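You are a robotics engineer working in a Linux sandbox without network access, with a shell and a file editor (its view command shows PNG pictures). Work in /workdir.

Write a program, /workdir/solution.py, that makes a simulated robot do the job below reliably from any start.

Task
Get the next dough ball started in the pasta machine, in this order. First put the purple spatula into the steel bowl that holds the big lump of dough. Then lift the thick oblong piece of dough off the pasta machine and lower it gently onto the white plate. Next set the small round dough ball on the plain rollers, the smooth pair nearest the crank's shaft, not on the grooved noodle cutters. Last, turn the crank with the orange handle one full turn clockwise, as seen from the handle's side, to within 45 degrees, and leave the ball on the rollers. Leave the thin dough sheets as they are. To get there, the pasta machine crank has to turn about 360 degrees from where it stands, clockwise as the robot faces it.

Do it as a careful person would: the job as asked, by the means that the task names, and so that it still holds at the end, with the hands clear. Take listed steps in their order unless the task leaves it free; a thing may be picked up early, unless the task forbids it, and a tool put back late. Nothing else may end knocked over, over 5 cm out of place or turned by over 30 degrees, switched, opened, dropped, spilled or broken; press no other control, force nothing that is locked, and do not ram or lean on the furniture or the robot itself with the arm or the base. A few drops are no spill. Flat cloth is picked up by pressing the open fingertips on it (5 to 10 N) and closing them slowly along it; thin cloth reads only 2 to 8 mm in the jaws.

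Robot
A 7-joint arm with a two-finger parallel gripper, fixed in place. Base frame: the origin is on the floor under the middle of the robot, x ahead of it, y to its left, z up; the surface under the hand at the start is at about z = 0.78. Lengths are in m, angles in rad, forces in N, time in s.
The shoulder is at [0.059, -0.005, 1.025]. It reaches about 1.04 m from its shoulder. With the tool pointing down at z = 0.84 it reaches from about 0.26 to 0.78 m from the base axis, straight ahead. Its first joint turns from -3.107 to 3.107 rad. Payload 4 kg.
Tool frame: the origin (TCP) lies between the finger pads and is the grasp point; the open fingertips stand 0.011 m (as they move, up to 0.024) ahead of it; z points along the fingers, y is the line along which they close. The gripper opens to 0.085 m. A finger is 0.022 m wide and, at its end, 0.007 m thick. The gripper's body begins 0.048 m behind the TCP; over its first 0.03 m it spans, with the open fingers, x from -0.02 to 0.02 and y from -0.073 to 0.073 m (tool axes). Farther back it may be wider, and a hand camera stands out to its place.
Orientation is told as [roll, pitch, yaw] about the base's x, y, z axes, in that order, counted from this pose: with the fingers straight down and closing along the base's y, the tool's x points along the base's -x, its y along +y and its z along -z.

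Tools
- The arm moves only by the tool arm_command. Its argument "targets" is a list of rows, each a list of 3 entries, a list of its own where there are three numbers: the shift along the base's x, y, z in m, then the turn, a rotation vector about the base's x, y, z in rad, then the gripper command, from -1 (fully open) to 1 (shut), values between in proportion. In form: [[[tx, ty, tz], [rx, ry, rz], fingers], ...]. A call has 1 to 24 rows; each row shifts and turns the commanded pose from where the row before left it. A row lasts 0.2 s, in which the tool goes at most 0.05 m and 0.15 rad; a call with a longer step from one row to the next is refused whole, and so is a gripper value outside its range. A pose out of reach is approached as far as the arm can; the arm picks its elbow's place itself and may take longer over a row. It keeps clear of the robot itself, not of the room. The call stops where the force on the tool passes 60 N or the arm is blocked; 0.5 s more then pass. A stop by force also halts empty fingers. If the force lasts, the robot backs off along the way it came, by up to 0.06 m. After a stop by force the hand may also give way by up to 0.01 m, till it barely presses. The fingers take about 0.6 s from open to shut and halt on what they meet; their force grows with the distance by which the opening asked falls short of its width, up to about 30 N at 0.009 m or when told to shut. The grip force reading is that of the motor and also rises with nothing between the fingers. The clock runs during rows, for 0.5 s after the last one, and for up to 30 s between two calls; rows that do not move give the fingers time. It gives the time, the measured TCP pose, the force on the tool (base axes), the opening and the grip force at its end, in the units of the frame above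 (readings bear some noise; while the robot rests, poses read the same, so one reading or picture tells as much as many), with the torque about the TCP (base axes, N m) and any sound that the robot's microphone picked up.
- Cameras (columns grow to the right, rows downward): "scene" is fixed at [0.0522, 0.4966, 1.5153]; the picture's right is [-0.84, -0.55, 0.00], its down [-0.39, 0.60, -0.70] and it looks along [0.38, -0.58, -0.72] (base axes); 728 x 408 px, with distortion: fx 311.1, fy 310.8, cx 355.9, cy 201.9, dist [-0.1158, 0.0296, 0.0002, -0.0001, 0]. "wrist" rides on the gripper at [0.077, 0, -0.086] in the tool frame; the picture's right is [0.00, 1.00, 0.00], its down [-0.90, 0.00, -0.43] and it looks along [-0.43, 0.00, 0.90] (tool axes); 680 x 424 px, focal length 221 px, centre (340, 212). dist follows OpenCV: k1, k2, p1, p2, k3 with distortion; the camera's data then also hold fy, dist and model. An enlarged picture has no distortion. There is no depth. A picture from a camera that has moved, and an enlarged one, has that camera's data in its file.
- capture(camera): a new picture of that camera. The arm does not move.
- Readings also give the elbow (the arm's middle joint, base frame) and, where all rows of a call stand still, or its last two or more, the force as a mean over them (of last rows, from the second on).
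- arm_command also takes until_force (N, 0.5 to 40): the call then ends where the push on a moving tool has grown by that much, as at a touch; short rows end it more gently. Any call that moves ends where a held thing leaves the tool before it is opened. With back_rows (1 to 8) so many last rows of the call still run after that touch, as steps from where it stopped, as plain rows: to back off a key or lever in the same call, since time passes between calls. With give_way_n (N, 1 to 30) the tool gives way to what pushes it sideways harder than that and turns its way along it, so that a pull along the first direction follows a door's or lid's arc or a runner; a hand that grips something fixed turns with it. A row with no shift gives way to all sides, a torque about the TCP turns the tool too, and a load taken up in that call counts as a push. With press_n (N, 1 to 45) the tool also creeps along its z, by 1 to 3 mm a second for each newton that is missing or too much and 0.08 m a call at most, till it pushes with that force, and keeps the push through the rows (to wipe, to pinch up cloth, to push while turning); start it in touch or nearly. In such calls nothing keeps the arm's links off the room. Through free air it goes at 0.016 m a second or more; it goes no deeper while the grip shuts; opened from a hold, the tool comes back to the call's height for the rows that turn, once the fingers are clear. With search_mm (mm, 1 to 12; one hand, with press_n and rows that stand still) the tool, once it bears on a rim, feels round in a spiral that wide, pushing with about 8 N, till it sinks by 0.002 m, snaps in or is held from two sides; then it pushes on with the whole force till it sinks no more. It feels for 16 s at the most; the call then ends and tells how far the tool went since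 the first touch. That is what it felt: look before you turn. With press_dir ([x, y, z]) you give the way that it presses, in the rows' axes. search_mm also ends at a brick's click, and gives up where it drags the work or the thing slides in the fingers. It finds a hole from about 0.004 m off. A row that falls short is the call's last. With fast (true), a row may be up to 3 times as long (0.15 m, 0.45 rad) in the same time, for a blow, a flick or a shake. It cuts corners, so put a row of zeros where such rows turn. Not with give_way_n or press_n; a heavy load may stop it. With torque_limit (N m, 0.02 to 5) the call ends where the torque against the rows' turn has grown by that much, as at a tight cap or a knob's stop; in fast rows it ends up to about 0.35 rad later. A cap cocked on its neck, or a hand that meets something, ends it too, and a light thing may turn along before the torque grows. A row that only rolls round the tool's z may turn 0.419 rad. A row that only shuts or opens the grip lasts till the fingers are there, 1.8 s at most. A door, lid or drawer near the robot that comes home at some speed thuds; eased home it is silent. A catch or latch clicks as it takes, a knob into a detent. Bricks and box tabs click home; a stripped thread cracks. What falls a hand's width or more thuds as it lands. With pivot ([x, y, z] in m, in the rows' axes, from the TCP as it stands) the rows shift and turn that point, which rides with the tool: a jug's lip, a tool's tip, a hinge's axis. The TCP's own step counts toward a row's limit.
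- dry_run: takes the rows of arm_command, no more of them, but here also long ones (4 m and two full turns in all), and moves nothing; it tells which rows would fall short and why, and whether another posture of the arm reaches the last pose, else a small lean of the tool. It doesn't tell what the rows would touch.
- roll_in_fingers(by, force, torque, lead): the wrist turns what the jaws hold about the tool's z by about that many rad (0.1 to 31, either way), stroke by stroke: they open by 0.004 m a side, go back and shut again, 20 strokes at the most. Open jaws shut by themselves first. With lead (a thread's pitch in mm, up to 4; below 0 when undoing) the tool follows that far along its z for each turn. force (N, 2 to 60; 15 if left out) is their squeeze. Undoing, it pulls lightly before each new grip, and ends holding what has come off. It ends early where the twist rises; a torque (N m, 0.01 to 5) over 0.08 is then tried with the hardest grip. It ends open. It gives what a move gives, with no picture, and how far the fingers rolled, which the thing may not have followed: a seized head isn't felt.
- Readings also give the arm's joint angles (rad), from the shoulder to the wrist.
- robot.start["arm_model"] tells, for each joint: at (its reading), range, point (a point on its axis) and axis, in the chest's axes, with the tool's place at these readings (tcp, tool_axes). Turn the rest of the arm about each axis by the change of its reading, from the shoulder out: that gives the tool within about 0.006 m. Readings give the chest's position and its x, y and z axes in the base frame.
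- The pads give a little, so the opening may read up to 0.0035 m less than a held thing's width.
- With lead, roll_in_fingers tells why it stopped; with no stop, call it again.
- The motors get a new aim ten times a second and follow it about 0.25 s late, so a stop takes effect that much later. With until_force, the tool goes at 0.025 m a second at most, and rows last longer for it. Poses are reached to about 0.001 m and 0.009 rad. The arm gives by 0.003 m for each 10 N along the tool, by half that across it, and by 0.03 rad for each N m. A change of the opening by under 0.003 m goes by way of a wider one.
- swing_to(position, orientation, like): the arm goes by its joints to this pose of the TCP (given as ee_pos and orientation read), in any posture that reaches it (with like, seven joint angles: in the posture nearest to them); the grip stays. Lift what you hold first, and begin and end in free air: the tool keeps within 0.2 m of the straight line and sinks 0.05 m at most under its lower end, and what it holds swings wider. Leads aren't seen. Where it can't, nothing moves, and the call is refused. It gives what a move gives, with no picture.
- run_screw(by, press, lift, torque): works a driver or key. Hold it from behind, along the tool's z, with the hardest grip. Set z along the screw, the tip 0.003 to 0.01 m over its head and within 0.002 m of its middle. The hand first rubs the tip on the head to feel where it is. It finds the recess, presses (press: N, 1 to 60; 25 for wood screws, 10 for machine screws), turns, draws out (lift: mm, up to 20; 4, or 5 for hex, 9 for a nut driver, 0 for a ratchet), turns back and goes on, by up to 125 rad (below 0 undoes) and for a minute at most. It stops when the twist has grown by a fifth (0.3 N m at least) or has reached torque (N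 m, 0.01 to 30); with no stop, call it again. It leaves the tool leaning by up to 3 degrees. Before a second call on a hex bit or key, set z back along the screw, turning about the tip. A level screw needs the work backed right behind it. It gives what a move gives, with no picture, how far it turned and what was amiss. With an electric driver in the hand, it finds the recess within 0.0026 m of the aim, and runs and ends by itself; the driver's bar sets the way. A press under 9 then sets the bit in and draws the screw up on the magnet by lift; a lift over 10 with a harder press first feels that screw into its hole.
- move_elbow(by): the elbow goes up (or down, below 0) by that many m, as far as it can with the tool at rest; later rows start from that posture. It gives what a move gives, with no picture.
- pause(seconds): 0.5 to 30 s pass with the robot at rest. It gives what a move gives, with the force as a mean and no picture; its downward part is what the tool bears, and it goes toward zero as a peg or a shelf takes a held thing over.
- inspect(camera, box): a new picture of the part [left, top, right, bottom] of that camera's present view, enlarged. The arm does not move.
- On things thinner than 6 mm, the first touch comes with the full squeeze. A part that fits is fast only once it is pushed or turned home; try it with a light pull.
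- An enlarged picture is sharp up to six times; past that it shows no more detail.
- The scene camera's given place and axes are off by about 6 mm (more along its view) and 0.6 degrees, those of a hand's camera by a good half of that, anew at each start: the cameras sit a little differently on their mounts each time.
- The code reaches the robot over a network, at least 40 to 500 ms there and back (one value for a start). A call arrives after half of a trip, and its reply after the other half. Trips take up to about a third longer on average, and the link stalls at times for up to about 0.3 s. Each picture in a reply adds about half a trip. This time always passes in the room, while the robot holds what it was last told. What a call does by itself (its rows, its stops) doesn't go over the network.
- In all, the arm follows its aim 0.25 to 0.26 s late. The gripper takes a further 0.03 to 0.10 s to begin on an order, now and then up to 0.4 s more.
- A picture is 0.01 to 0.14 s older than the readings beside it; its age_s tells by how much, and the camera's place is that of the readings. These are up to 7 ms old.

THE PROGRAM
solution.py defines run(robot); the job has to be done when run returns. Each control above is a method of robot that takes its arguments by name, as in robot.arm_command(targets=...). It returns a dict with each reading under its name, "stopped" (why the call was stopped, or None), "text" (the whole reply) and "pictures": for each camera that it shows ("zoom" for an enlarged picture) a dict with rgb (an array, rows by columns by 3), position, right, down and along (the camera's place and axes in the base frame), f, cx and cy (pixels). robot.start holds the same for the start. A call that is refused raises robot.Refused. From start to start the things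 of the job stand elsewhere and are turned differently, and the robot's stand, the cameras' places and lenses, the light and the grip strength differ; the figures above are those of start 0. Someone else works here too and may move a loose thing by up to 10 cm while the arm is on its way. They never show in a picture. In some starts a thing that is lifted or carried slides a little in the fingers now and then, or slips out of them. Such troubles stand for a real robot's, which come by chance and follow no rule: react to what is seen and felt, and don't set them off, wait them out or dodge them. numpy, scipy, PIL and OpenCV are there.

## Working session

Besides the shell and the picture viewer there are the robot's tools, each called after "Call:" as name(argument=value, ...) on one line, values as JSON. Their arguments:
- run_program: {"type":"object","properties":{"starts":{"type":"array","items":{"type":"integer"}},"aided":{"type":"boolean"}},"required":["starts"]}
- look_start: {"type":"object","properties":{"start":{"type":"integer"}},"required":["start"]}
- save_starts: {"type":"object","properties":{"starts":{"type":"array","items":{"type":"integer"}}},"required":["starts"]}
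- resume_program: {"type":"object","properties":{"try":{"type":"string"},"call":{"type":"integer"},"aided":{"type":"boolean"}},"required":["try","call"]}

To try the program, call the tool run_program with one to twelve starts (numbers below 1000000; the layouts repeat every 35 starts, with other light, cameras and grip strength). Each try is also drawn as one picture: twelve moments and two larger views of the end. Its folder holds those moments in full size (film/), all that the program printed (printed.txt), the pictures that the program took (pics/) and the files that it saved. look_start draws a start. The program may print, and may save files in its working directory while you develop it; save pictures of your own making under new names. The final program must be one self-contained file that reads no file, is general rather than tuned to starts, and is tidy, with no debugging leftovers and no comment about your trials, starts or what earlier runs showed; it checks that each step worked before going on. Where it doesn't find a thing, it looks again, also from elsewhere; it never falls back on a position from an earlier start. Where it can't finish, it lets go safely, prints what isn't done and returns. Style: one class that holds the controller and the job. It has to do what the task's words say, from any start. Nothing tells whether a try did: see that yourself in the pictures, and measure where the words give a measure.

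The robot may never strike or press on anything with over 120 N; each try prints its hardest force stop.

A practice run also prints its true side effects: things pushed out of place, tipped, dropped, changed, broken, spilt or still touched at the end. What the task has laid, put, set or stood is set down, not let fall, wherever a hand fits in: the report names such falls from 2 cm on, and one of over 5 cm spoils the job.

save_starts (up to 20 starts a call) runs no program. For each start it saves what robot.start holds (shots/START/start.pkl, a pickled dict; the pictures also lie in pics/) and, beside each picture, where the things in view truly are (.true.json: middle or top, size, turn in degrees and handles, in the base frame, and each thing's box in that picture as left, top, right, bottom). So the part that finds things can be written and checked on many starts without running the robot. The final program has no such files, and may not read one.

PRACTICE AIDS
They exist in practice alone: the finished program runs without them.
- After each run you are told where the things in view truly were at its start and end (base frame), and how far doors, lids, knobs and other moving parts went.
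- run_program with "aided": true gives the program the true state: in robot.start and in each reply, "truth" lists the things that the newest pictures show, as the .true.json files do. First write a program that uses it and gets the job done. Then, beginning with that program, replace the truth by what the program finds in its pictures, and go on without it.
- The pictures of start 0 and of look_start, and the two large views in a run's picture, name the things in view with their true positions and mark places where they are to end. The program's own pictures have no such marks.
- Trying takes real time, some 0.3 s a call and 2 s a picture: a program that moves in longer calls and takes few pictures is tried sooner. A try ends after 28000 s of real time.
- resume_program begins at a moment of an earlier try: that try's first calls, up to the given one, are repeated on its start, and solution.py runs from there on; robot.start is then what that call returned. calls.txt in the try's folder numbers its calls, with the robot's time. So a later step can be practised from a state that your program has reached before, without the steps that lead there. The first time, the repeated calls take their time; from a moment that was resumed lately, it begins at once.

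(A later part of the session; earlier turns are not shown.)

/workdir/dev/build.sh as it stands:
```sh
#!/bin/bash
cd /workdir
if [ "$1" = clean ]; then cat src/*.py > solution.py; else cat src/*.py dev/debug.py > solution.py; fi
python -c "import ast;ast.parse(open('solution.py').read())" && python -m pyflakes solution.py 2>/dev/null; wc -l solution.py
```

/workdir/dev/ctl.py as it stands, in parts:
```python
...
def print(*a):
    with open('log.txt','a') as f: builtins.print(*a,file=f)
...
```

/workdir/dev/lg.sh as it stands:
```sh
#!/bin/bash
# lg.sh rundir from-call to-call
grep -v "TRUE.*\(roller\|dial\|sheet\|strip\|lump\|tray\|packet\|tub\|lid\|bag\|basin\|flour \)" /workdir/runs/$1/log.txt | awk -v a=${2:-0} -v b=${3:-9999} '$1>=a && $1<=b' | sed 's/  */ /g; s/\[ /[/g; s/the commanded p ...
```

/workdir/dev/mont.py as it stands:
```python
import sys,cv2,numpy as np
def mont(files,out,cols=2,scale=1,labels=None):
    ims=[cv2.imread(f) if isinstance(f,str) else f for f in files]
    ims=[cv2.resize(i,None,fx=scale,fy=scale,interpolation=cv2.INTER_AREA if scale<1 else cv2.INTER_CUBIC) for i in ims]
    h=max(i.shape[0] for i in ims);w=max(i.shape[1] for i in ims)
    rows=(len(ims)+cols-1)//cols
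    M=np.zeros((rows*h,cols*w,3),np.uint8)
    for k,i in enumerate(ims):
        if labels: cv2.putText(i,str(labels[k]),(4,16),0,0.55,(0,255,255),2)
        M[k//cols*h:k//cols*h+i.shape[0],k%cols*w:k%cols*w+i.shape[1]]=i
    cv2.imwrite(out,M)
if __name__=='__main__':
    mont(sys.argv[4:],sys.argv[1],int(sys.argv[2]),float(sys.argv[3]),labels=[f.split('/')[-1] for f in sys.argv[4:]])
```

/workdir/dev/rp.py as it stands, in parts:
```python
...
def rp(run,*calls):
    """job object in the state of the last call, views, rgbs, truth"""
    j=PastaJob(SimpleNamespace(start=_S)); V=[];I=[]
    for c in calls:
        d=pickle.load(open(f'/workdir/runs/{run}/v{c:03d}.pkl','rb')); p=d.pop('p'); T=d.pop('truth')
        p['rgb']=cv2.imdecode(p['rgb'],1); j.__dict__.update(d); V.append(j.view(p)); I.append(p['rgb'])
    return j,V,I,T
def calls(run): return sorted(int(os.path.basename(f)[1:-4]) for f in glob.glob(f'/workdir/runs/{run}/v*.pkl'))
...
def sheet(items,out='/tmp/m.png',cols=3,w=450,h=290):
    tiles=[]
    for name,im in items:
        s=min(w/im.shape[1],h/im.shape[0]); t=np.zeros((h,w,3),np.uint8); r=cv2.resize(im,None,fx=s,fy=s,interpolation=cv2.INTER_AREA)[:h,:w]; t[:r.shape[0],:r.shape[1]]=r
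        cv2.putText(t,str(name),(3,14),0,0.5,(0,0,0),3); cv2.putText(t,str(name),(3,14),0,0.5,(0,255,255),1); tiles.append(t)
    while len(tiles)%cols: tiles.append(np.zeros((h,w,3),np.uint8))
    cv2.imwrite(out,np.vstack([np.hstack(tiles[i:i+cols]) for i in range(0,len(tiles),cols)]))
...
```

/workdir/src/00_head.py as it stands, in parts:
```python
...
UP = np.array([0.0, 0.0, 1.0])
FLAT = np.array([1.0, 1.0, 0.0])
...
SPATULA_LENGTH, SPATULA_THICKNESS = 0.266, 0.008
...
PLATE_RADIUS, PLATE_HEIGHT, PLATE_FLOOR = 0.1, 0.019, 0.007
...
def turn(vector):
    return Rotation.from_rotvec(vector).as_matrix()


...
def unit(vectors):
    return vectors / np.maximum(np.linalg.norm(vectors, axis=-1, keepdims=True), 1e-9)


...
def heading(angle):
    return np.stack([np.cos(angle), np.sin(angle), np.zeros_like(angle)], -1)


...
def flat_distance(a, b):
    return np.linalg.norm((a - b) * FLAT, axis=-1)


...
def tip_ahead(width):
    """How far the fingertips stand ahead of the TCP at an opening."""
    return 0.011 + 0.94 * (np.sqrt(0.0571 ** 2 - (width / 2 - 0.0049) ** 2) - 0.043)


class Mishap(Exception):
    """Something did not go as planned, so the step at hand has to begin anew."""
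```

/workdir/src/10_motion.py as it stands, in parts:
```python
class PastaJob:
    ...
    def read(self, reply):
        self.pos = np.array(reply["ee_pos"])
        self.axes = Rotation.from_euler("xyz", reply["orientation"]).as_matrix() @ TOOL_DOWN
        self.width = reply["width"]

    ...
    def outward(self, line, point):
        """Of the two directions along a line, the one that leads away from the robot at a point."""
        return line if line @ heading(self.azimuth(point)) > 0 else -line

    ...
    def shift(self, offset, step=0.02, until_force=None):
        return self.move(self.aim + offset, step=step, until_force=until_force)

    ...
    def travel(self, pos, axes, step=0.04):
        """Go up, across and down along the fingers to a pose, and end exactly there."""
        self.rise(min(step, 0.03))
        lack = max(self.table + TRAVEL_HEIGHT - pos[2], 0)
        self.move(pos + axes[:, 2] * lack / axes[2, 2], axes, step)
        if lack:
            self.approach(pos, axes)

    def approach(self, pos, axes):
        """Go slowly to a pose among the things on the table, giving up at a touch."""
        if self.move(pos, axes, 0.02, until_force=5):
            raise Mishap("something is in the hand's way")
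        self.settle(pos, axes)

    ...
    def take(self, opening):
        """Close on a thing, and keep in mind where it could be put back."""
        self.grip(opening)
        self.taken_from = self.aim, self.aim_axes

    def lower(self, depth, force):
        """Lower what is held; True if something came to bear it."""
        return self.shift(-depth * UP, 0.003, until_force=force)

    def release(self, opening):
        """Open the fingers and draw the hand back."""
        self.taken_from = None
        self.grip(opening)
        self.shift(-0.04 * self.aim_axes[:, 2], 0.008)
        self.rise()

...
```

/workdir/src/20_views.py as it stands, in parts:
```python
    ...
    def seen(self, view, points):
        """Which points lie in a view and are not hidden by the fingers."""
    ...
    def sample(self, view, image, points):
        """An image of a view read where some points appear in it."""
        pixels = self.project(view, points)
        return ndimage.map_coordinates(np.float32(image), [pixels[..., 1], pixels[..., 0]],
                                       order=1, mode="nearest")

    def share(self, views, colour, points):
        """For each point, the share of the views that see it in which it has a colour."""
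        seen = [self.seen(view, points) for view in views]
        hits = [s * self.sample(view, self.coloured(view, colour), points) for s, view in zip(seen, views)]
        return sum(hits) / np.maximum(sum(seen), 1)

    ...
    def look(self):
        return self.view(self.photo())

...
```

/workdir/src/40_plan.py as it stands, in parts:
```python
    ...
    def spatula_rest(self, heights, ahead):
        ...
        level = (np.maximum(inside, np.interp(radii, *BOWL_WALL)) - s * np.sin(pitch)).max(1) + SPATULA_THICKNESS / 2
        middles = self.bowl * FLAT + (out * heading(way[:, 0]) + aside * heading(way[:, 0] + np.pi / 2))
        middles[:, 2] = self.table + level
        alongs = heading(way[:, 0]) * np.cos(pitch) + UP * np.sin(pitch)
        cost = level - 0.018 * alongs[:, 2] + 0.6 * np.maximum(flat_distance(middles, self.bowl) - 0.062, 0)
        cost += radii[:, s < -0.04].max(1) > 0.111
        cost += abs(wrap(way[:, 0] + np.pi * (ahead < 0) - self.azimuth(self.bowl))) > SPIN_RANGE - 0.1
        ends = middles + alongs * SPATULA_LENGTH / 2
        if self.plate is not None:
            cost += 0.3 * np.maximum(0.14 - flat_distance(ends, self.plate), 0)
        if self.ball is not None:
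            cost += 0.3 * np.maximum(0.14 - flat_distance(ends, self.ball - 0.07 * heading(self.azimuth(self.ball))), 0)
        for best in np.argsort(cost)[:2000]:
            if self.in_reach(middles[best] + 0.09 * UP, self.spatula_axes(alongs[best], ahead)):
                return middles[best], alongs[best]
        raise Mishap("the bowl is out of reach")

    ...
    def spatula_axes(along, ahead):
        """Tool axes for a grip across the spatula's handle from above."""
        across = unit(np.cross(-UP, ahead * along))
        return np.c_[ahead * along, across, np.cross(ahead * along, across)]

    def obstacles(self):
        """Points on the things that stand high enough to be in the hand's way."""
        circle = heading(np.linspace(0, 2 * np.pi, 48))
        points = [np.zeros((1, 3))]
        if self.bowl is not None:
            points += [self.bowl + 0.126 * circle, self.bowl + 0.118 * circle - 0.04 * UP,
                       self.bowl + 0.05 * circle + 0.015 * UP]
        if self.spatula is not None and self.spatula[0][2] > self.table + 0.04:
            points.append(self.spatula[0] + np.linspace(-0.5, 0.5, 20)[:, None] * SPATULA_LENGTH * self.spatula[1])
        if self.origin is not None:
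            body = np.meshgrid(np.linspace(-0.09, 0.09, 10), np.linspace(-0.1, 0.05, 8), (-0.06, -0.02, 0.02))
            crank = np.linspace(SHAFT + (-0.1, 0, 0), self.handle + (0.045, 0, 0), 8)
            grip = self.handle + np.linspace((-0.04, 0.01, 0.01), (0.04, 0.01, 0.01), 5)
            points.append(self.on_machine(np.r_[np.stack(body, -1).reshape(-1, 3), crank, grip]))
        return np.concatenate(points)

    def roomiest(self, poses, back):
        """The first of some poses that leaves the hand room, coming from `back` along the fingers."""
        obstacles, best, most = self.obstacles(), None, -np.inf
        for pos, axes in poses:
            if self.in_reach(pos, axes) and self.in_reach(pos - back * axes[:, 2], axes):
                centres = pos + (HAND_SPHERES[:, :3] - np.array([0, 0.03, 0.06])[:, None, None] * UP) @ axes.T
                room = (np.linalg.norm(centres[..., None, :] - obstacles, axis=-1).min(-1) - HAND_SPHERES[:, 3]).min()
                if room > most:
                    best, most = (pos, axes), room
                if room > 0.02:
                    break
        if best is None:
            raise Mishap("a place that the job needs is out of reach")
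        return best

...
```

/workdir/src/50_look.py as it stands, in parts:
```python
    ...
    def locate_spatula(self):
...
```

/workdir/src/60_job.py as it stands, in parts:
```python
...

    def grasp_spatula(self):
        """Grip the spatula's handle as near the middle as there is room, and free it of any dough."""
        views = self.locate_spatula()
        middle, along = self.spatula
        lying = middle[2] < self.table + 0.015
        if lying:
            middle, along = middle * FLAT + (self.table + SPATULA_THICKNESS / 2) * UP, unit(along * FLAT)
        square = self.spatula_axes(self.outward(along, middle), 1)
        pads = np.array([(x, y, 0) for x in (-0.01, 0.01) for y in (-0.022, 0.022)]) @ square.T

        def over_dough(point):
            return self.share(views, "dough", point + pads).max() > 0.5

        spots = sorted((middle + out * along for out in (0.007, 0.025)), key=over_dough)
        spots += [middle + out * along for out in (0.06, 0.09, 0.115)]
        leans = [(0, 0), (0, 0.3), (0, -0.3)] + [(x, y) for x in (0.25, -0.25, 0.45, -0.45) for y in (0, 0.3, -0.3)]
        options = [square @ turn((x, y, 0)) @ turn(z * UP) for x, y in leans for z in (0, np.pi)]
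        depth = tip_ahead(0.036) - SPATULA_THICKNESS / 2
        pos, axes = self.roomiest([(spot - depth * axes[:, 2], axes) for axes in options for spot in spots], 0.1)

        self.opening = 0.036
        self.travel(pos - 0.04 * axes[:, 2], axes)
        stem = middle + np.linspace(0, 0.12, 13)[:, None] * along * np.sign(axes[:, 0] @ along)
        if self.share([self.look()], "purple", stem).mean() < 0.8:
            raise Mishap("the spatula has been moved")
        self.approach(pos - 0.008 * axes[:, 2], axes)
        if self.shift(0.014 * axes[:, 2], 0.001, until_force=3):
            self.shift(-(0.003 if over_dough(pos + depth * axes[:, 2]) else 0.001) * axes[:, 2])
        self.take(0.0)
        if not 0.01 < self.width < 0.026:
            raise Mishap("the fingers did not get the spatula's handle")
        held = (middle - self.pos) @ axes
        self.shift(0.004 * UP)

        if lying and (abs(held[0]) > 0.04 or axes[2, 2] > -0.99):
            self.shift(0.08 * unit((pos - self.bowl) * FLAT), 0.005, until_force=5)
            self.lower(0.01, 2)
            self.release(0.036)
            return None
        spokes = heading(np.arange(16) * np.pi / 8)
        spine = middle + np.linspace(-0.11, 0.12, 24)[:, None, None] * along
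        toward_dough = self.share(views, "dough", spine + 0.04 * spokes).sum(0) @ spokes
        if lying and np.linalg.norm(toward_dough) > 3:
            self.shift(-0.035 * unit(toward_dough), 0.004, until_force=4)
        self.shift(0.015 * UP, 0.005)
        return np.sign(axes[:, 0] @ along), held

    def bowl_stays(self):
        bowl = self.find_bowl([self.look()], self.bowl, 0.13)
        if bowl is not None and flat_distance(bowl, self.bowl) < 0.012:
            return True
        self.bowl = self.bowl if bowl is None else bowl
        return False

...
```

Call:
run_program(starts=[1,5,8,9], aided=true)

```text
start 1: the program ran to its end; ended at 263 s after 163 calls; force stops 0; side effects: none; picture: runs/011_start1/film.png
truly, at the start (base frame, m): purple spatula middle [0.193, -0.389, 0.784], turned 132.0 degrees; floury dough bowl middle [0.455, -0.322, 0.827], turned -137.0 degrees; flattened dough piece middle [0.06, -0.692, 0.901]; side plate middle [0.221, -0.185, 0.79], turned -45.0 degrees; dough ball middle [0.616, -0.606, 0.795]; pasta machine rollers top [0.094, -0.707, 0.893], turned -138.0 degrees; pasta machine crank middle [0.077, -0.635, 0.871], turned to -0.0 degrees (shut 0.0, open 360.0); dough lump middle [0.472, -0.317, 0.827]
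truly, at the end (base frame, m): purple spatula middle [0.517, -0.357, 0.869], turned 19.0 degrees; floury dough bowl middle [0.455, -0.322, 0.827], turned -137.0 degrees; flattened dough piece middle [0.232, -0.181, 0.792]; side plate middle [0.221, -0.185, 0.79], turned -45.0 degrees; dough ball middle [0.096, -0.709, 0.911]; pasta machine rollers top [0.094, -0.707, 0.893], turned -138.0 degrees; pasta machine crank middle [0.077, -0.635, 0.872], turned to 363.4 degrees (shut 0.0, open 360.0); dough lump middle [0.472, -0.316, 0.827]; dough sheet middle [0.347, -0.608, 0.782]; dough sheet middle [0.392, -0.654, 0.782]; plain roller middle [0.083, -0.717, 0.88], turned to 363.4 degrees (shut 0.0, open 360.0)
truly, parts that move: pasta machine crank turns from 0 (shut) to 360 (open) degrees: -0 at the start, -0.4 to 363.4 on the way, 363.4 at the end; plain roller turns from 0 (shut) to 360 (open) degrees: -0 at the start, -0.4 to 363.4 on the way, 363.4 at the end; right wide noodle roller turns from 0 (shut) to 360 (open) degrees: 0 at the start, 0 to 0 on the way, 0 at the end; left fine noodle roller turns from 0 (shut) to 360 (open) degrees: 0 at the start, 0 to 0 on the way, 0 at the end; right fine noodle roller turns from 0 (shut) to 360 (open) degrees: 0 at the start, 0 to 0 on the way, 0 at the end; thickness dial turns from 0 (shut) to 270 (open) degrees: 45 at the start, 45 to 45 on the way, 45 at the end; left wide noodle roller turns from 0 (shut) to 360 (open) degrees: 0 at the start, 0 to 0 on the way, 0 at the end
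The job is done.

start 5: the program ran to its end; ended at 185 s after 133 calls; force stops 0; side effects: none; picture: runs/011_start5/film.png
truly, at the start (base frame, m): purple spatula middle [0.583, -0.112, 0.787], turned 118.0 degrees; floury dough bowl middle [0.608, 0.208, 0.827], turned -90.0 degrees; flattened dough piece middle [0.532, -0.397, 0.901]; side plate middle [0.283, -0.082, 0.79], turned 4.0 degrees; dough ball middle [0.864, 0.057, 0.795]; pasta machine rollers top [0.566, -0.384, 0.893], turned -93.0 degrees; pasta machine crank middle [0.503, -0.345, 0.871], turned to -0.0 degrees (shut 0.0, open 360.0); dough lump middle [0.616, 0.224, 0.827]; dough sheet middle [0.675, -0.135, 0.783]
truly, at the end (base frame, m): purple spatula middle [0.583, -0.112, 0.787], turned 118.0 degrees; floury dough bowl middle [0.608, 0.208, 0.827], turned -90.0 degrees; flattened dough piece middle [0.532, -0.397, 0.901]; side plate middle [0.283, -0.082, 0.79], turned 4.0 degrees; dough ball middle [0.864, 0.057, 0.795]; pasta machine rollers top [0.566, -0.384, 0.893], turned -93.0 degrees; pasta machine crank middle [0.503, -0.345, 0.871], turned to -0.0 degrees (shut 0.0, open 360.0); dough sheet middle [0.675, -0.135, 0.783]; plain roller middle [0.566, -0.398, 0.88], turned to -0.0 degrees (shut 0.0, open 360.0); thickness dial middle [0.668, -0.386, 0.88], turned to 45.0 degrees (shut 0.0, open 270.0); dough sheet middle [0.74, -0.136, 0.782]; right wide noodle roller middle [0.562, -0.467, 0.887], turned to 0.0 degrees (shut 0.0, open 360.0); dough sheet middle [0.804, -0.126, 0.782]; left fine noodle roller middle [0.561, -0.485, 0.887], turned to 0.0 degrees (shut 0.0, open 360.0); dough lump middle [0.616, 0.224, 0.827]; right fine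 noodle roller middle [0.56, -0.502, 0.887], turned to 0.0 degrees (shut 0.0, open 360.0)
truly, parts that move: pasta machine crank turns from 0 (shut) to 360 (open) degrees: -0 at the start, -0 to -0 on the way, -0 at the end; plain roller turns from 0 (shut) to 360 (open) degrees: -0 at the start, -0 to -0 on the way, -0 at the end; thickness dial turns from 0 (shut) to 270 (open) degrees: 45 at the start, 45 to 45 on the way, 45 at the end; right wide noodle roller turns from 0 (shut) to 360 (open) degrees: 0 at the start, 0 to 0 on the way, 0 at the end; left fine noodle roller turns from 0 (shut) to 360 (open) degrees: 0 at the start, 0 to 0 on the way, 0 at the end; right fine noodle roller turns from 0 (shut) to 360 (open) degrees: 0 at the start, 0 to 0 on the way, 0 at the end; left wide noodle roller turns from 0 (shut) to 360 (open) degrees: 0 at the start, 0 to 0 on the way, 0 at the end
Starting over: the spatula has been moved.
Starting over: the spatula has been moved.
Starting over: the spatula has been moved.
Starting over: the spatula has been moved.
Starting over: the spatula has been moved.
Not done: put the spatula into the bowl; lay the oblong piece on the plate; set the ball on the plain rollers; turn the crank; leave the ball on the rollers.

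start 8: the program ran to its end; ended at 294 s after 168 calls; force stops 0; side effects: none; picture: runs/011_start8/film.png
truly, at the start (base frame, m): purple spatula middle [0.591, -0.178, 0.785], turned 11.0 degrees; floury dough bowl middle [0.572, 0.136, 0.827], turned 162.0 degrees; flattened dough piece middle [0.582, -0.447, 0.901]; side plate middle [0.324, -0.153, 0.79], turned 90.0 degrees; dough ball middle [0.914, 0.007, 0.795]; pasta machine rollers top [0.616, -0.434, 0.893], turned -93.0 degrees; pasta machine crank middle [0.553, -0.395, 0.871], turned to -0.0 degrees (shut 0.0, open 360.0)
truly, at the end (base frame, m): purple spatula middle [0.534, 0.079, 0.867], turned -77.0 degrees; floury dough bowl middle [0.572, 0.136, 0.827], turned 162.0 degrees; flattened dough piece middle [0.332, -0.142, 0.792]; side plate middle [0.324, -0.153, 0.79], turned 90.0 degrees; dough ball middle [0.62, -0.432, 0.91]; pasta machine rollers top [0.616, -0.434, 0.893], turned -93.0 degrees; pasta machine crank middle [0.553, -0.395, 0.873], turned to 364.2 degrees (shut 0.0, open 360.0); dough lump middle [0.586, 0.125, 0.827]; dough sheet middle [0.726, -0.185, 0.782]; plain roller middle [0.616, -0.448, 0.88], turned to 364.2 degrees (shut 0.0, open 360.0); dough sheet middle [0.79, -0.186, 0.782]; left wide noodle roller middle [0.613, -0.5, 0.887], turned to 0.0 degrees (shut 0.0, open 360.0)
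truly, parts that move: pasta machine crank turns from 0 (shut) to 360 (open) degrees: -0 at the start, -0.4 to 364.2 on the way, 364.2 at the end; plain roller turns from 0 (shut) to 360 (open) degrees: -0 at the start, -0.4 to 364.2 on the way, 364.2 at the end; left wide noodle roller turns from 0 (shut) to 360 (open) degrees: 0 at the start, 0 to 0 on the way, 0 at the end; right wide noodle roller turns from 0 (shut) to 360 (open) degrees: 0 at the start, 0 to 0 on the way, 0 at the end; left fine noodle roller turns from 0 (shut) to 360 (open) degrees: 0 at the start, 0 to 0 on the way, 0 at the end; right fine noodle roller turns from 0 (shut) to 360 (open) degrees: 0 at the start, 0 to 0 on the way, 0 at the end; thickness dial turns from 0 (shut) to 270 (open) degrees: 45 at the start, 45 to 45 on the way, 45 at the end
The job is done.

start 9: the program ran to its end; ended at 327 s after 198 calls; force stops 0; side effects: none; picture: runs/011_start9/film.png
truly, at the start (base frame, m): purple spatula middle [0.531, -0.138, 0.784], turned -168.0 degrees; floury dough bowl middle [0.732, 0.158, 0.827], turned -161.0 degrees; flattened dough piece middle [0.582, -0.397, 0.901]; side plate middle [0.395, 0.092, 0.79], turned -81.0 degrees; dough ball middle [0.914, 0.057, 0.795]; pasta machine rollers top [0.616, -0.384, 0.893], turned -93.0 degrees; pasta machine crank middle [0.553, -0.345, 0.871], turned to -0.0 degrees (shut 0.0, open 360.0); plain roller middle [0.616, -0.398, 0.88], turned to -0.0 degrees (shut 0.0, open 360.0); left wide noodle roller middle [0.613, -0.45, 0.887], turned to 0.0 degrees (shut 0.0, open 360.0); right wide noodle roller middle [0.612, -0.467, 0.887], turned to 0.0 degrees (shut 0.0, open 360.0); dough sheet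 middle [0.726, -0.135, 0.782]; thickness dial middle [0.718, -0.386, 0.88], turned to 45.0 degrees (shut 0.0, open 270.0); left fine noodle roller middle [0.611, -0.485, 0.887], turned to 0.0 degrees (shut 0.0, open 360.0)
truly, at the end (base frame, m): purple spatula middle [0.684, 0.184, 0.867], turned 101.0 degrees; floury dough bowl middle [0.732, 0.158, 0.827], turned -161.0 degrees; flattened dough piece middle [0.39, 0.112, 0.792]; side plate middle [0.395, 0.092, 0.79], turned -81.0 degrees; dough ball middle [0.619, -0.381, 0.91]; pasta machine rollers top [0.616, -0.384, 0.893], turned -93.0 degrees; pasta machine crank middle [0.553, -0.345, 0.873], turned to 363.5 degrees (shut 0.0, open 360.0); dough sheet middle [0.726, -0.135, 0.782]; plain roller middle [0.616, -0.398, 0.88], turned to 363.5 degrees (shut 0.0, open 360.0); dough lump middle [0.75, 0.156, 0.827]; dough sheet middle [0.79, -0.136, 0.782]; thickness dial middle [0.718, -0.386, 0.88], turned to 45.0 degrees (shut 0.0, open 270.0); left wide noodle roller middle [0.613, -0.45, 0.887], turned to 0.0 degrees (shut 0.0, open 360.0)
truly, parts that move: pasta machine crank turns from 0 (shut) to 360 (open) degrees: -0 at the start, -0.4 to 363.5 on the way, 363.5 at the end; plain roller turns from 0 (shut) to 360 (open) degrees: -0 at the start, -0.4 to 363.5 on the way, 363.5 at the end; left wide noodle roller turns from 0 (shut) to 360 (open) degrees: 0 at the start, 0 to 0 on the way, 0 at the end; right wide noodle roller turns from 0 (shut) to 360 (open) degrees: 0 at the start, 0 to 0 on the way, 0 at the end; thickness dial turns from 0 (shut) to 270 (open) degrees: 45 at the start, 45 to 45 on the way, 45 at the end; left fine noodle roller turns from 0 (shut) to 360 (open) degrees: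 0 at the start, 0 to 0 on the way, 0 at the end; right fine noodle roller turns from 0 (shut) to 360 (open) degrees: 0 at the start, 0 to 0 on the way, 0 at the end
Starting over: stopped in row 5: the held thing left the tool; the commanded pose is now the measured one.
The job is done.
```

```bash
cd /workdir && dev/lg.sh 011_start9 28 110; echo; dev/lg.sh 011_start5 26 45; python dev/rp.py 011_start5 30 -42
```

```text
 28 47.0 = find_bowl [0.7327 0.1576 0.8735] 0.67
 28 47.0 = find_bowl [0.7326 0.1569 0.8735] 0.62
 28 47.0 = locate_bowl <(117, 117)> 
 28 47.0 > grasp_spatula
 28 47.0 > locate_spatula
 32 53.8 = find_spatula ([0.5309 -0.1383 0.7844] [-0.9786 -0.2056 -0.0026]) 
 32 53.8 = locate_spatula (view view) 
 32 53.8 = roomiest ([0.524 -0.1398 0.8033] <(3, 3)>) [0.21 0. ]
 39 68.6 CALL arm_command 3 [0.5233 -0.1403 0.8029] F [0.1, 0.8, 0.3] w 0.0363 ommanded pose now lies on the row's line, as far along as the tool got 
 41 70.6 = take None (([0.5241, -0.14 , 0.8043]), 0.0201, 25.1, [-0.162, 0.712, 0.206, 1.691, -0.192, 0.768, 0.663])
 42 71.4 TRUE purple spatula [0.531, -0.137, 0.787] -168.0 0 
 43 73.6 TRUE purple spatula [0.53, -0.137, 0.802] -168.0 0 
 43 73.6 = grasp_spatula (-1.0000 [0.007 -0.0002 0.0198]) 
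 43 73.6 = spatula_rest ([0.6692 0.1793 0.872 ] [-0.3797 0.9167 0.1247]) 
 44 76.5 CALL arm_command [0.5247 -0.1375 0.9723] F [0.0, -0.6, 0.4] w 0.0 e held thing left the tool;  
 44 76.5 TRUE purple spatula [0.528, -0.15, 0.784] -165.0 0 
 44 76.5 ! move_spatula Mishap('stopped in row 5: the held thing left the tool; ')
 44 76.5 > recover
 46 79.1 = release None (([0.524 , -0.1383, 1.0126]), 0.0, 20.0, [-0.136, 0.447, 0.243, 1.396, -0.105, 1.312, 0.586])
 47 80.8 > spatula_in_bowl
 51 85.9 = find_spatula None 
 51 85.9 = find_bowl [0.7325 0.1568 0.8735] 0.76
 51 85.9 = spatula_in_bowl False 
 51 85.9 > move_spatula
 51 85.9 > locate_bowl
 57 90.0 = find_bowl [0.7329 0.157 0.8735] 0.64
 57 90.0 = find_bowl [0.7328 0.1565 0.8735] 0.67
 57 90.0 = locate_bowl <(117, 117)> 
 57 90.0 > grasp_spatula
 57 90.0 > locate_spatula
 61 96.3 = find_spatula ([0.5282 -0.1504 0.7843] [-0.9642 -0.265 0.0092]) 
 61 96.3 = locate_spatula (view view) 
 61 96.3 = roomiest ([0.5214 -0.1522 0.8033] <(3, 3)>) [0.27 0. ]
 68 111.8 CALL arm_command 3 [0.5217 -0.1527 0.8028] F [-0.1, -0.4, 0.8] w 0.0357 ommanded pose now lies on the row's line, as far along as the tool got 
 70 113.8 = take None (([0.5206, -0.1525, 0.8041]), 0.0195, 24.8, [-0.194, 0.707, 0.202, 1.702, -0.194, 0.75, 0.757])
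 71 114.6 TRUE purple spatula [0.529, -0.15, 0.787] -165.0 0 
 72 116.0 TRUE purple spatula [0.529, -0.151, 0.802] -165.0 0 
 72 116.0 = grasp_spatula (-1.0000 [0.0079 -0.0001 0.0196]) 
 72 116.0 = spatula_rest ([0.6867 0.183 0.8752] [-0.1912 0.9612 0.1987]) 
 73 118.7 TRUE purple spatula [0.527, -0.15, 0.951] -165.0 0 
 74 122.6 TRUE purple spatula [0.689, 0.182, 0.962] 101.0 15 
 75 122.6 = find_bowl [0.7326 0.1566 0.8735] 0.6
 76 128.3 TRUE purple spatula [0.687, 0.184, 0.887] 101.0 15 
 77 130.3 CALL arm_command 2.5 [0.685 0.1859 0.9003] F [-1.7, -0.4, 0.9] w 0.0195 ommanded pose now lies on the row's line, as far along as the tool got 
 77 130.3 TRUE purple spatula [0.686, 0.182, 0.875] 101.0 14 
 78 130.3 = find_bowl [0.7342 0.1569 0.8735] 0.48
 79 132.2 TRUE purple spatula [0.684, 0.184, 0.867] 101.0 28 
 81 135.0 = release None (([0.6878, 0.1738, 0.9697]), 0.0319, 0.1, [0.305, 0.937, 0.442, 0.67, -0.546, 1.616, -1.417])
 81 135.0 > spatula_in_bowl
 85 140.1 = find_spatula ([0.6835 0.1833 0.8695] [-0.1929 0.9615 0.1957]) 
 85 140.1 = find_bowl [0.7323 0.1569 0.8735] 0.73
 85 140.1 = spatula_in_bowl True 
 85 140.1 > move_piece
 89 145.0 = piece_on_guide -0.0365 
 89 145.0 > pinch_piece_on_guide
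 96 155.2 CALL arm_command 3 [0.582 -0.3947 0.9222] F [0.2, 0.8, 2.8] w 0.0359 ommanded pose now lies on the row's line, as far along as the tool got 
 97 157.1 CALL arm_command [0.5831 -0.393 0.9239] F [0.8, 3.3, 3.7] w 0.01 
 97 157.1 TRUE flattened dough piece [0.584, -0.395, 0.903] 
 97 157.1 = take None (([0.5831, -0.393 , 0.9239]), 0.01, 3.7, [-0.255, 0.827, 0.497, 1.131, -0.037, 1.049, 0.541])
 98 158.7 TRUE flattened dough piece [0.586, -0.403, 0.911] 
 99 161.1 TRUE flattened dough piece [0.585, -0.404, 0.95] 
100 161.1 = holds_dough True 
101 164.0 TRUE flattened dough piece [0.594, -0.137, 0.946] 
102 165.6 TRUE flattened dough piece [0.593, -0.138, 0.942] 
103 166.4 TRUE flattened dough piece [0.595, -0.14, 0.941] 
104 167.2 = roomiest ([0.3948 0.0915 0.8118] <(3, 3)>) [0.28 0. ]
105 168.0 TRUE flattened dough piece [0.595, -0.14, 0.947] 
106 171.6 TRUE flattened dough piece [0.396, 0.097, 0.948] 
107 171.6 = find_plate [0.3948 0.0916 0.7995] 0.79
108 177.2 TRUE flattened dough piece [0.396, 0.096, 0.829] 

 28 45.8 = find_bowl [0.6085 0.2085 0.8727] 0.62
 28 45.8 = find_bowl [0.6087 0.2082 0.8727] 0.62
 28 45.8 = locate_bowl <(117, 117)> 
 28 45.8 > grasp_spatula
 28 45.8 > locate_spatula
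 32 52.6 = find_spatula ([0.5819 -0.1121 0.7873] [-0.4707 0.8821 -0.0165]) 
 32 52.6 = locate_spatula (view view) 
 32 52.6 = roomiest ([0.5786 -0.1059 0.8025] <(3, 3)>) [-1.08 0. ]
 35 60.1 ! grasp_spatula Mishap('the spatula has been moved')
 35 60.1 ! move_spatula Mishap('the spatula has been moved')
 35 60.1 > recover
 38 64.5 = release None (([0.5777, -0.1085, 0.9713]), 0.0564, 0.1, [-0.047, 0.579, 0.284, 1.318, -0.164, 1.264, -0.742])
 39 65.7 > spatula_in_bowl
 43 70.0 = find_spatula ([0.5816 -0.1098 0.7888] [-0.4724 0.8811 -0.0209]) 
 43 70.0 = find_bowl [0.6085 0.2082 0.8727] 0.7
 43 70.0 = spatula_in_bowl False 
 43 70.0 > move_spatula
 43 70.0 > locate_bowl
```

View /tmp/m.png

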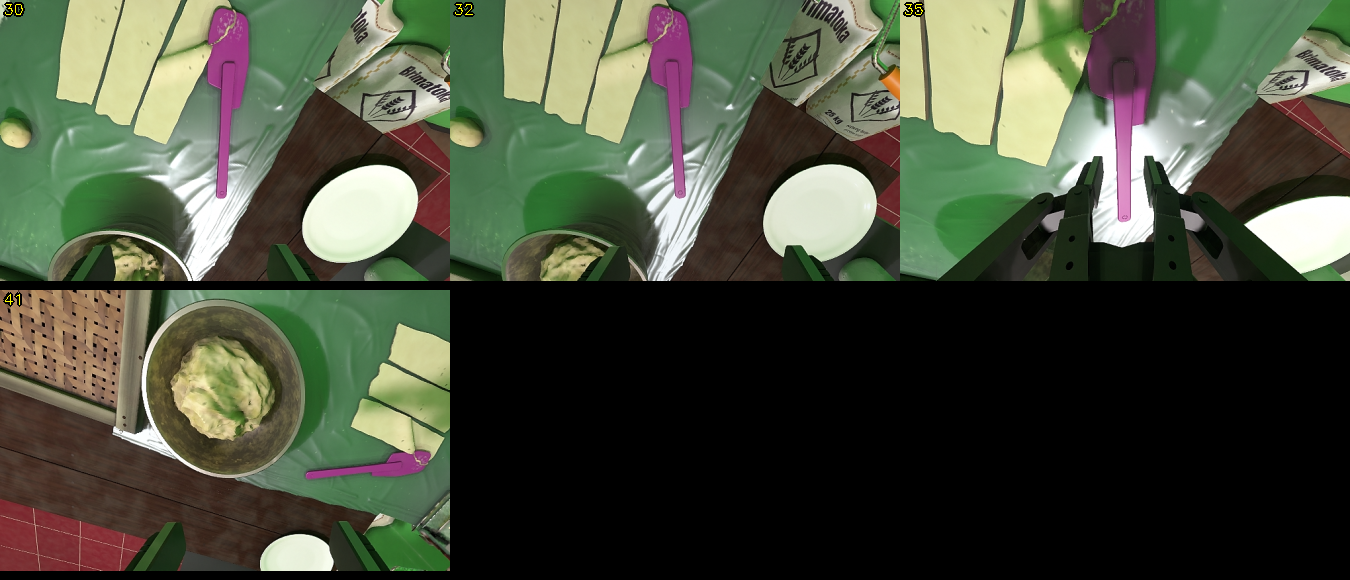

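```bash
cd /workdir && cat > /tmp/a.py <<'EOF'
import sys; sys.path.insert(0,'/workdir/dev')
from rp import *
j,V,I,T=rp('011_start5',35)
m,a=j.spatula; pts=m+np.linspace(-0.12,0.12,13)[:,None]*a
v=V[0]
for n in('light','redness','warmth'): print(n,j.sample(v,getattr(v,n),pts).round(2))
print(j.seen(v,pts))
items=[]
for run,c in (('011_start5',35),('011_start5',32),('011_start9',35),('011_start9',32),('011_start1',32),('011_start8',35)):
    cs=calls(run); c=min(cs,key=lambda x:abs(x-c))
    j,V,I,T=rp(run,c); v=V[0]
    hue=(v.redness>0.12)&(v.warmth<0.05+0.33*v.redness)
    im=(I[0][...,::-1]*0.6).astype(np.uint8); b=v.light+v.redness
    im[hue]=(255,0,0); im[hue&(b>-1.7)]=(0,255,255); im[hue&(b>-1.2)]=(255,0,255); items.append((run+str(c),im))
sheet(items)
EOF
python /tmp/a.py
```

```text
light [-0.77 -1.59 -1.62 -1.54 -1.04 -0.89 -0.75 -0.63 -0.56 -0.52 -0.52 -0.53 -0.66]
redness [-0.26  0.38  0.31  0.36  0.69  0.62  0.52  0.46  0.41  0.4   0.41  0.42  0.46]
warmth [0.36 0.2  0.2  0.18 0.12 0.12 0.11 0.1  0.1  0.09 0.1  0.1  0.11]
[False  True  True  True  True  True  True  True  True  True  True  True  True]
```

View /tmp/m.png

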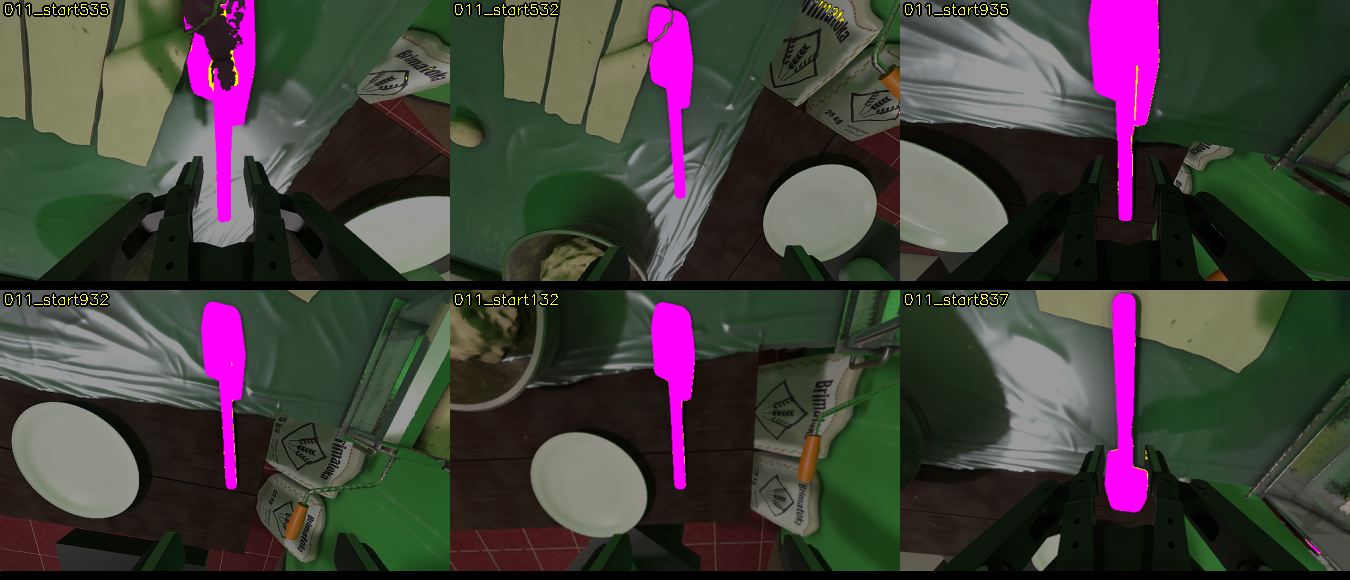

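```bash
cd /workdir && cat > dev/ed.py <<'EOF'
def sub(f,a,b):
    f='/workdir/'+f; s=open(f).read(); assert s.count(a)==1,(f,a,s.count(a)); open(f,'w').write(s.replace(a,b))
def block(f,start,end,new):
    f='/workdir/'+f; s=open(f).read(); a=s.index(start); b=s.index(end,a+1) if end else len(s); open(f,'w').write(s[:a]+new+s[b:])
EOF
python - <<'EOF'
import sys; sys.path.insert(0,'/workdir/dev')
from ed import *
block('src/60_job.py','    def grasp_spatula','    def bowl_stays','''    def grasp_spatula(self):
        """Grip the spatula's handle near its middle; where there is no room for that, drag it clear.

        Gives the camera's side (1 toward the handle's end) and the middle in the tool's frame.
        """
        views = self.locate_spatula()
        middle, along = self.spatula
        lying = middle[2] < self.table + 0.015
        if lying:
            middle, along = middle * FLAT + (self.table + SPATULA_THICKNESS / 2) * UP, unit(along * FLAT)
        spine = middle + np.linspace(-0.11, 0.12, 24)[:, None] * along
        square = self.spatula_axes(self.outward(along, middle), 1)
        pads = np.array([(x, y, 0) for x in (-0.01, 0.01) for y in (-0.022, 0.022)]) @ square.T

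        def over_dough(point):
            return self.share(views, "dough", point + pads).max() > 0.5

        near = sorted((middle + out * along for out in (0.007, 0.025)), key=over_dough)
        far = [middle + out * along for out in (0.06, 0.09, 0.115)]
        options = [square @ turn((roll, pitch, 0)) @ turn(spin * UP) for roll in (0, 0.25, -0.25, 0.45, -0.45)
                   for pitch in (0, 0.3, -0.3) for spin in (0, np.pi)]
        depth = tip_ahead(0.036) - SPATULA_THICKNESS / 2
        pos, axes = self.roomiest([(spot - depth * axes[:, 2], axes) for axes in options
                                   for spot in near + far], 0.1, 0.012)

        self.opening = 0.036
        self.travel(pos - 0.04 * axes[:, 2], axes)
        view = self.look()
        purple = self.sample(view, view.redness - np.maximum(view.warmth, 0), spine) > 0.05
        if purple[self.seen(view, spine)].mean() < 0.8:
            raise Mishap("the spatula has been moved")
        self.approach(pos - 0.008 * axes[:, 2], axes)
        if self.shift(0.014 * axes[:, 2], 0.001, until_force=3):
            self.shift(-(0.003 if over_dough(pos + depth * axes[:, 2]) else 0.001) * axes[:, 2])
        self.take(0.0)
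        if not 0.01 < self.width < 0.026:
            raise Mishap("the fingers did not get the spatula's handle")
        held = (middle - self.pos) @ axes
        self.shift(0.004 * UP)

        spokes = heading(np.arange(16) * np.pi / 8)
        if lying and (abs(held[0]) > 0.04 or axes[2, 2] > -0.99):
            things = self.obstacles()
            way = max(spokes, key=lambda s: flat_distance(spine[:, None] + 0.08 * s, things).min())
            self.shift(0.08 * way, 0.005, until_force=4)
            self.lower(0.01, 2)
            return self.release(0.036)
        toward_dough = self.share(views, "dough", spine[:, None] + 0.04 * spokes).sum(0) @ spokes
        if lying and np.linalg.norm(toward_dough) > 3:
            self.shift(-0.035 * unit(toward_dough), 0.004, until_force=4)
        self.shift(0.015 * UP, 0.005)
        return np.sign(axes[:, 0] @ along), held

''')
sub('src/40_plan.py','def roomiest(self, poses, back):','def roomiest(self, poses, back, enough=0.02):')
sub('src/40_plan.py','if room > 0.02:','if room > enough:')
sub('src/40_plan.py','''        if self.spatula is not None and self.spatula[0][2]''','''        if self.plate is not None:
            points.append(self.plate + PLATE_RADIUS * circle - 0.01 * UP)
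        if self.spatula is not None and self.spatula[0][2]''')
EOF
dev/build.sh
```

```text
1189 solution.py
```

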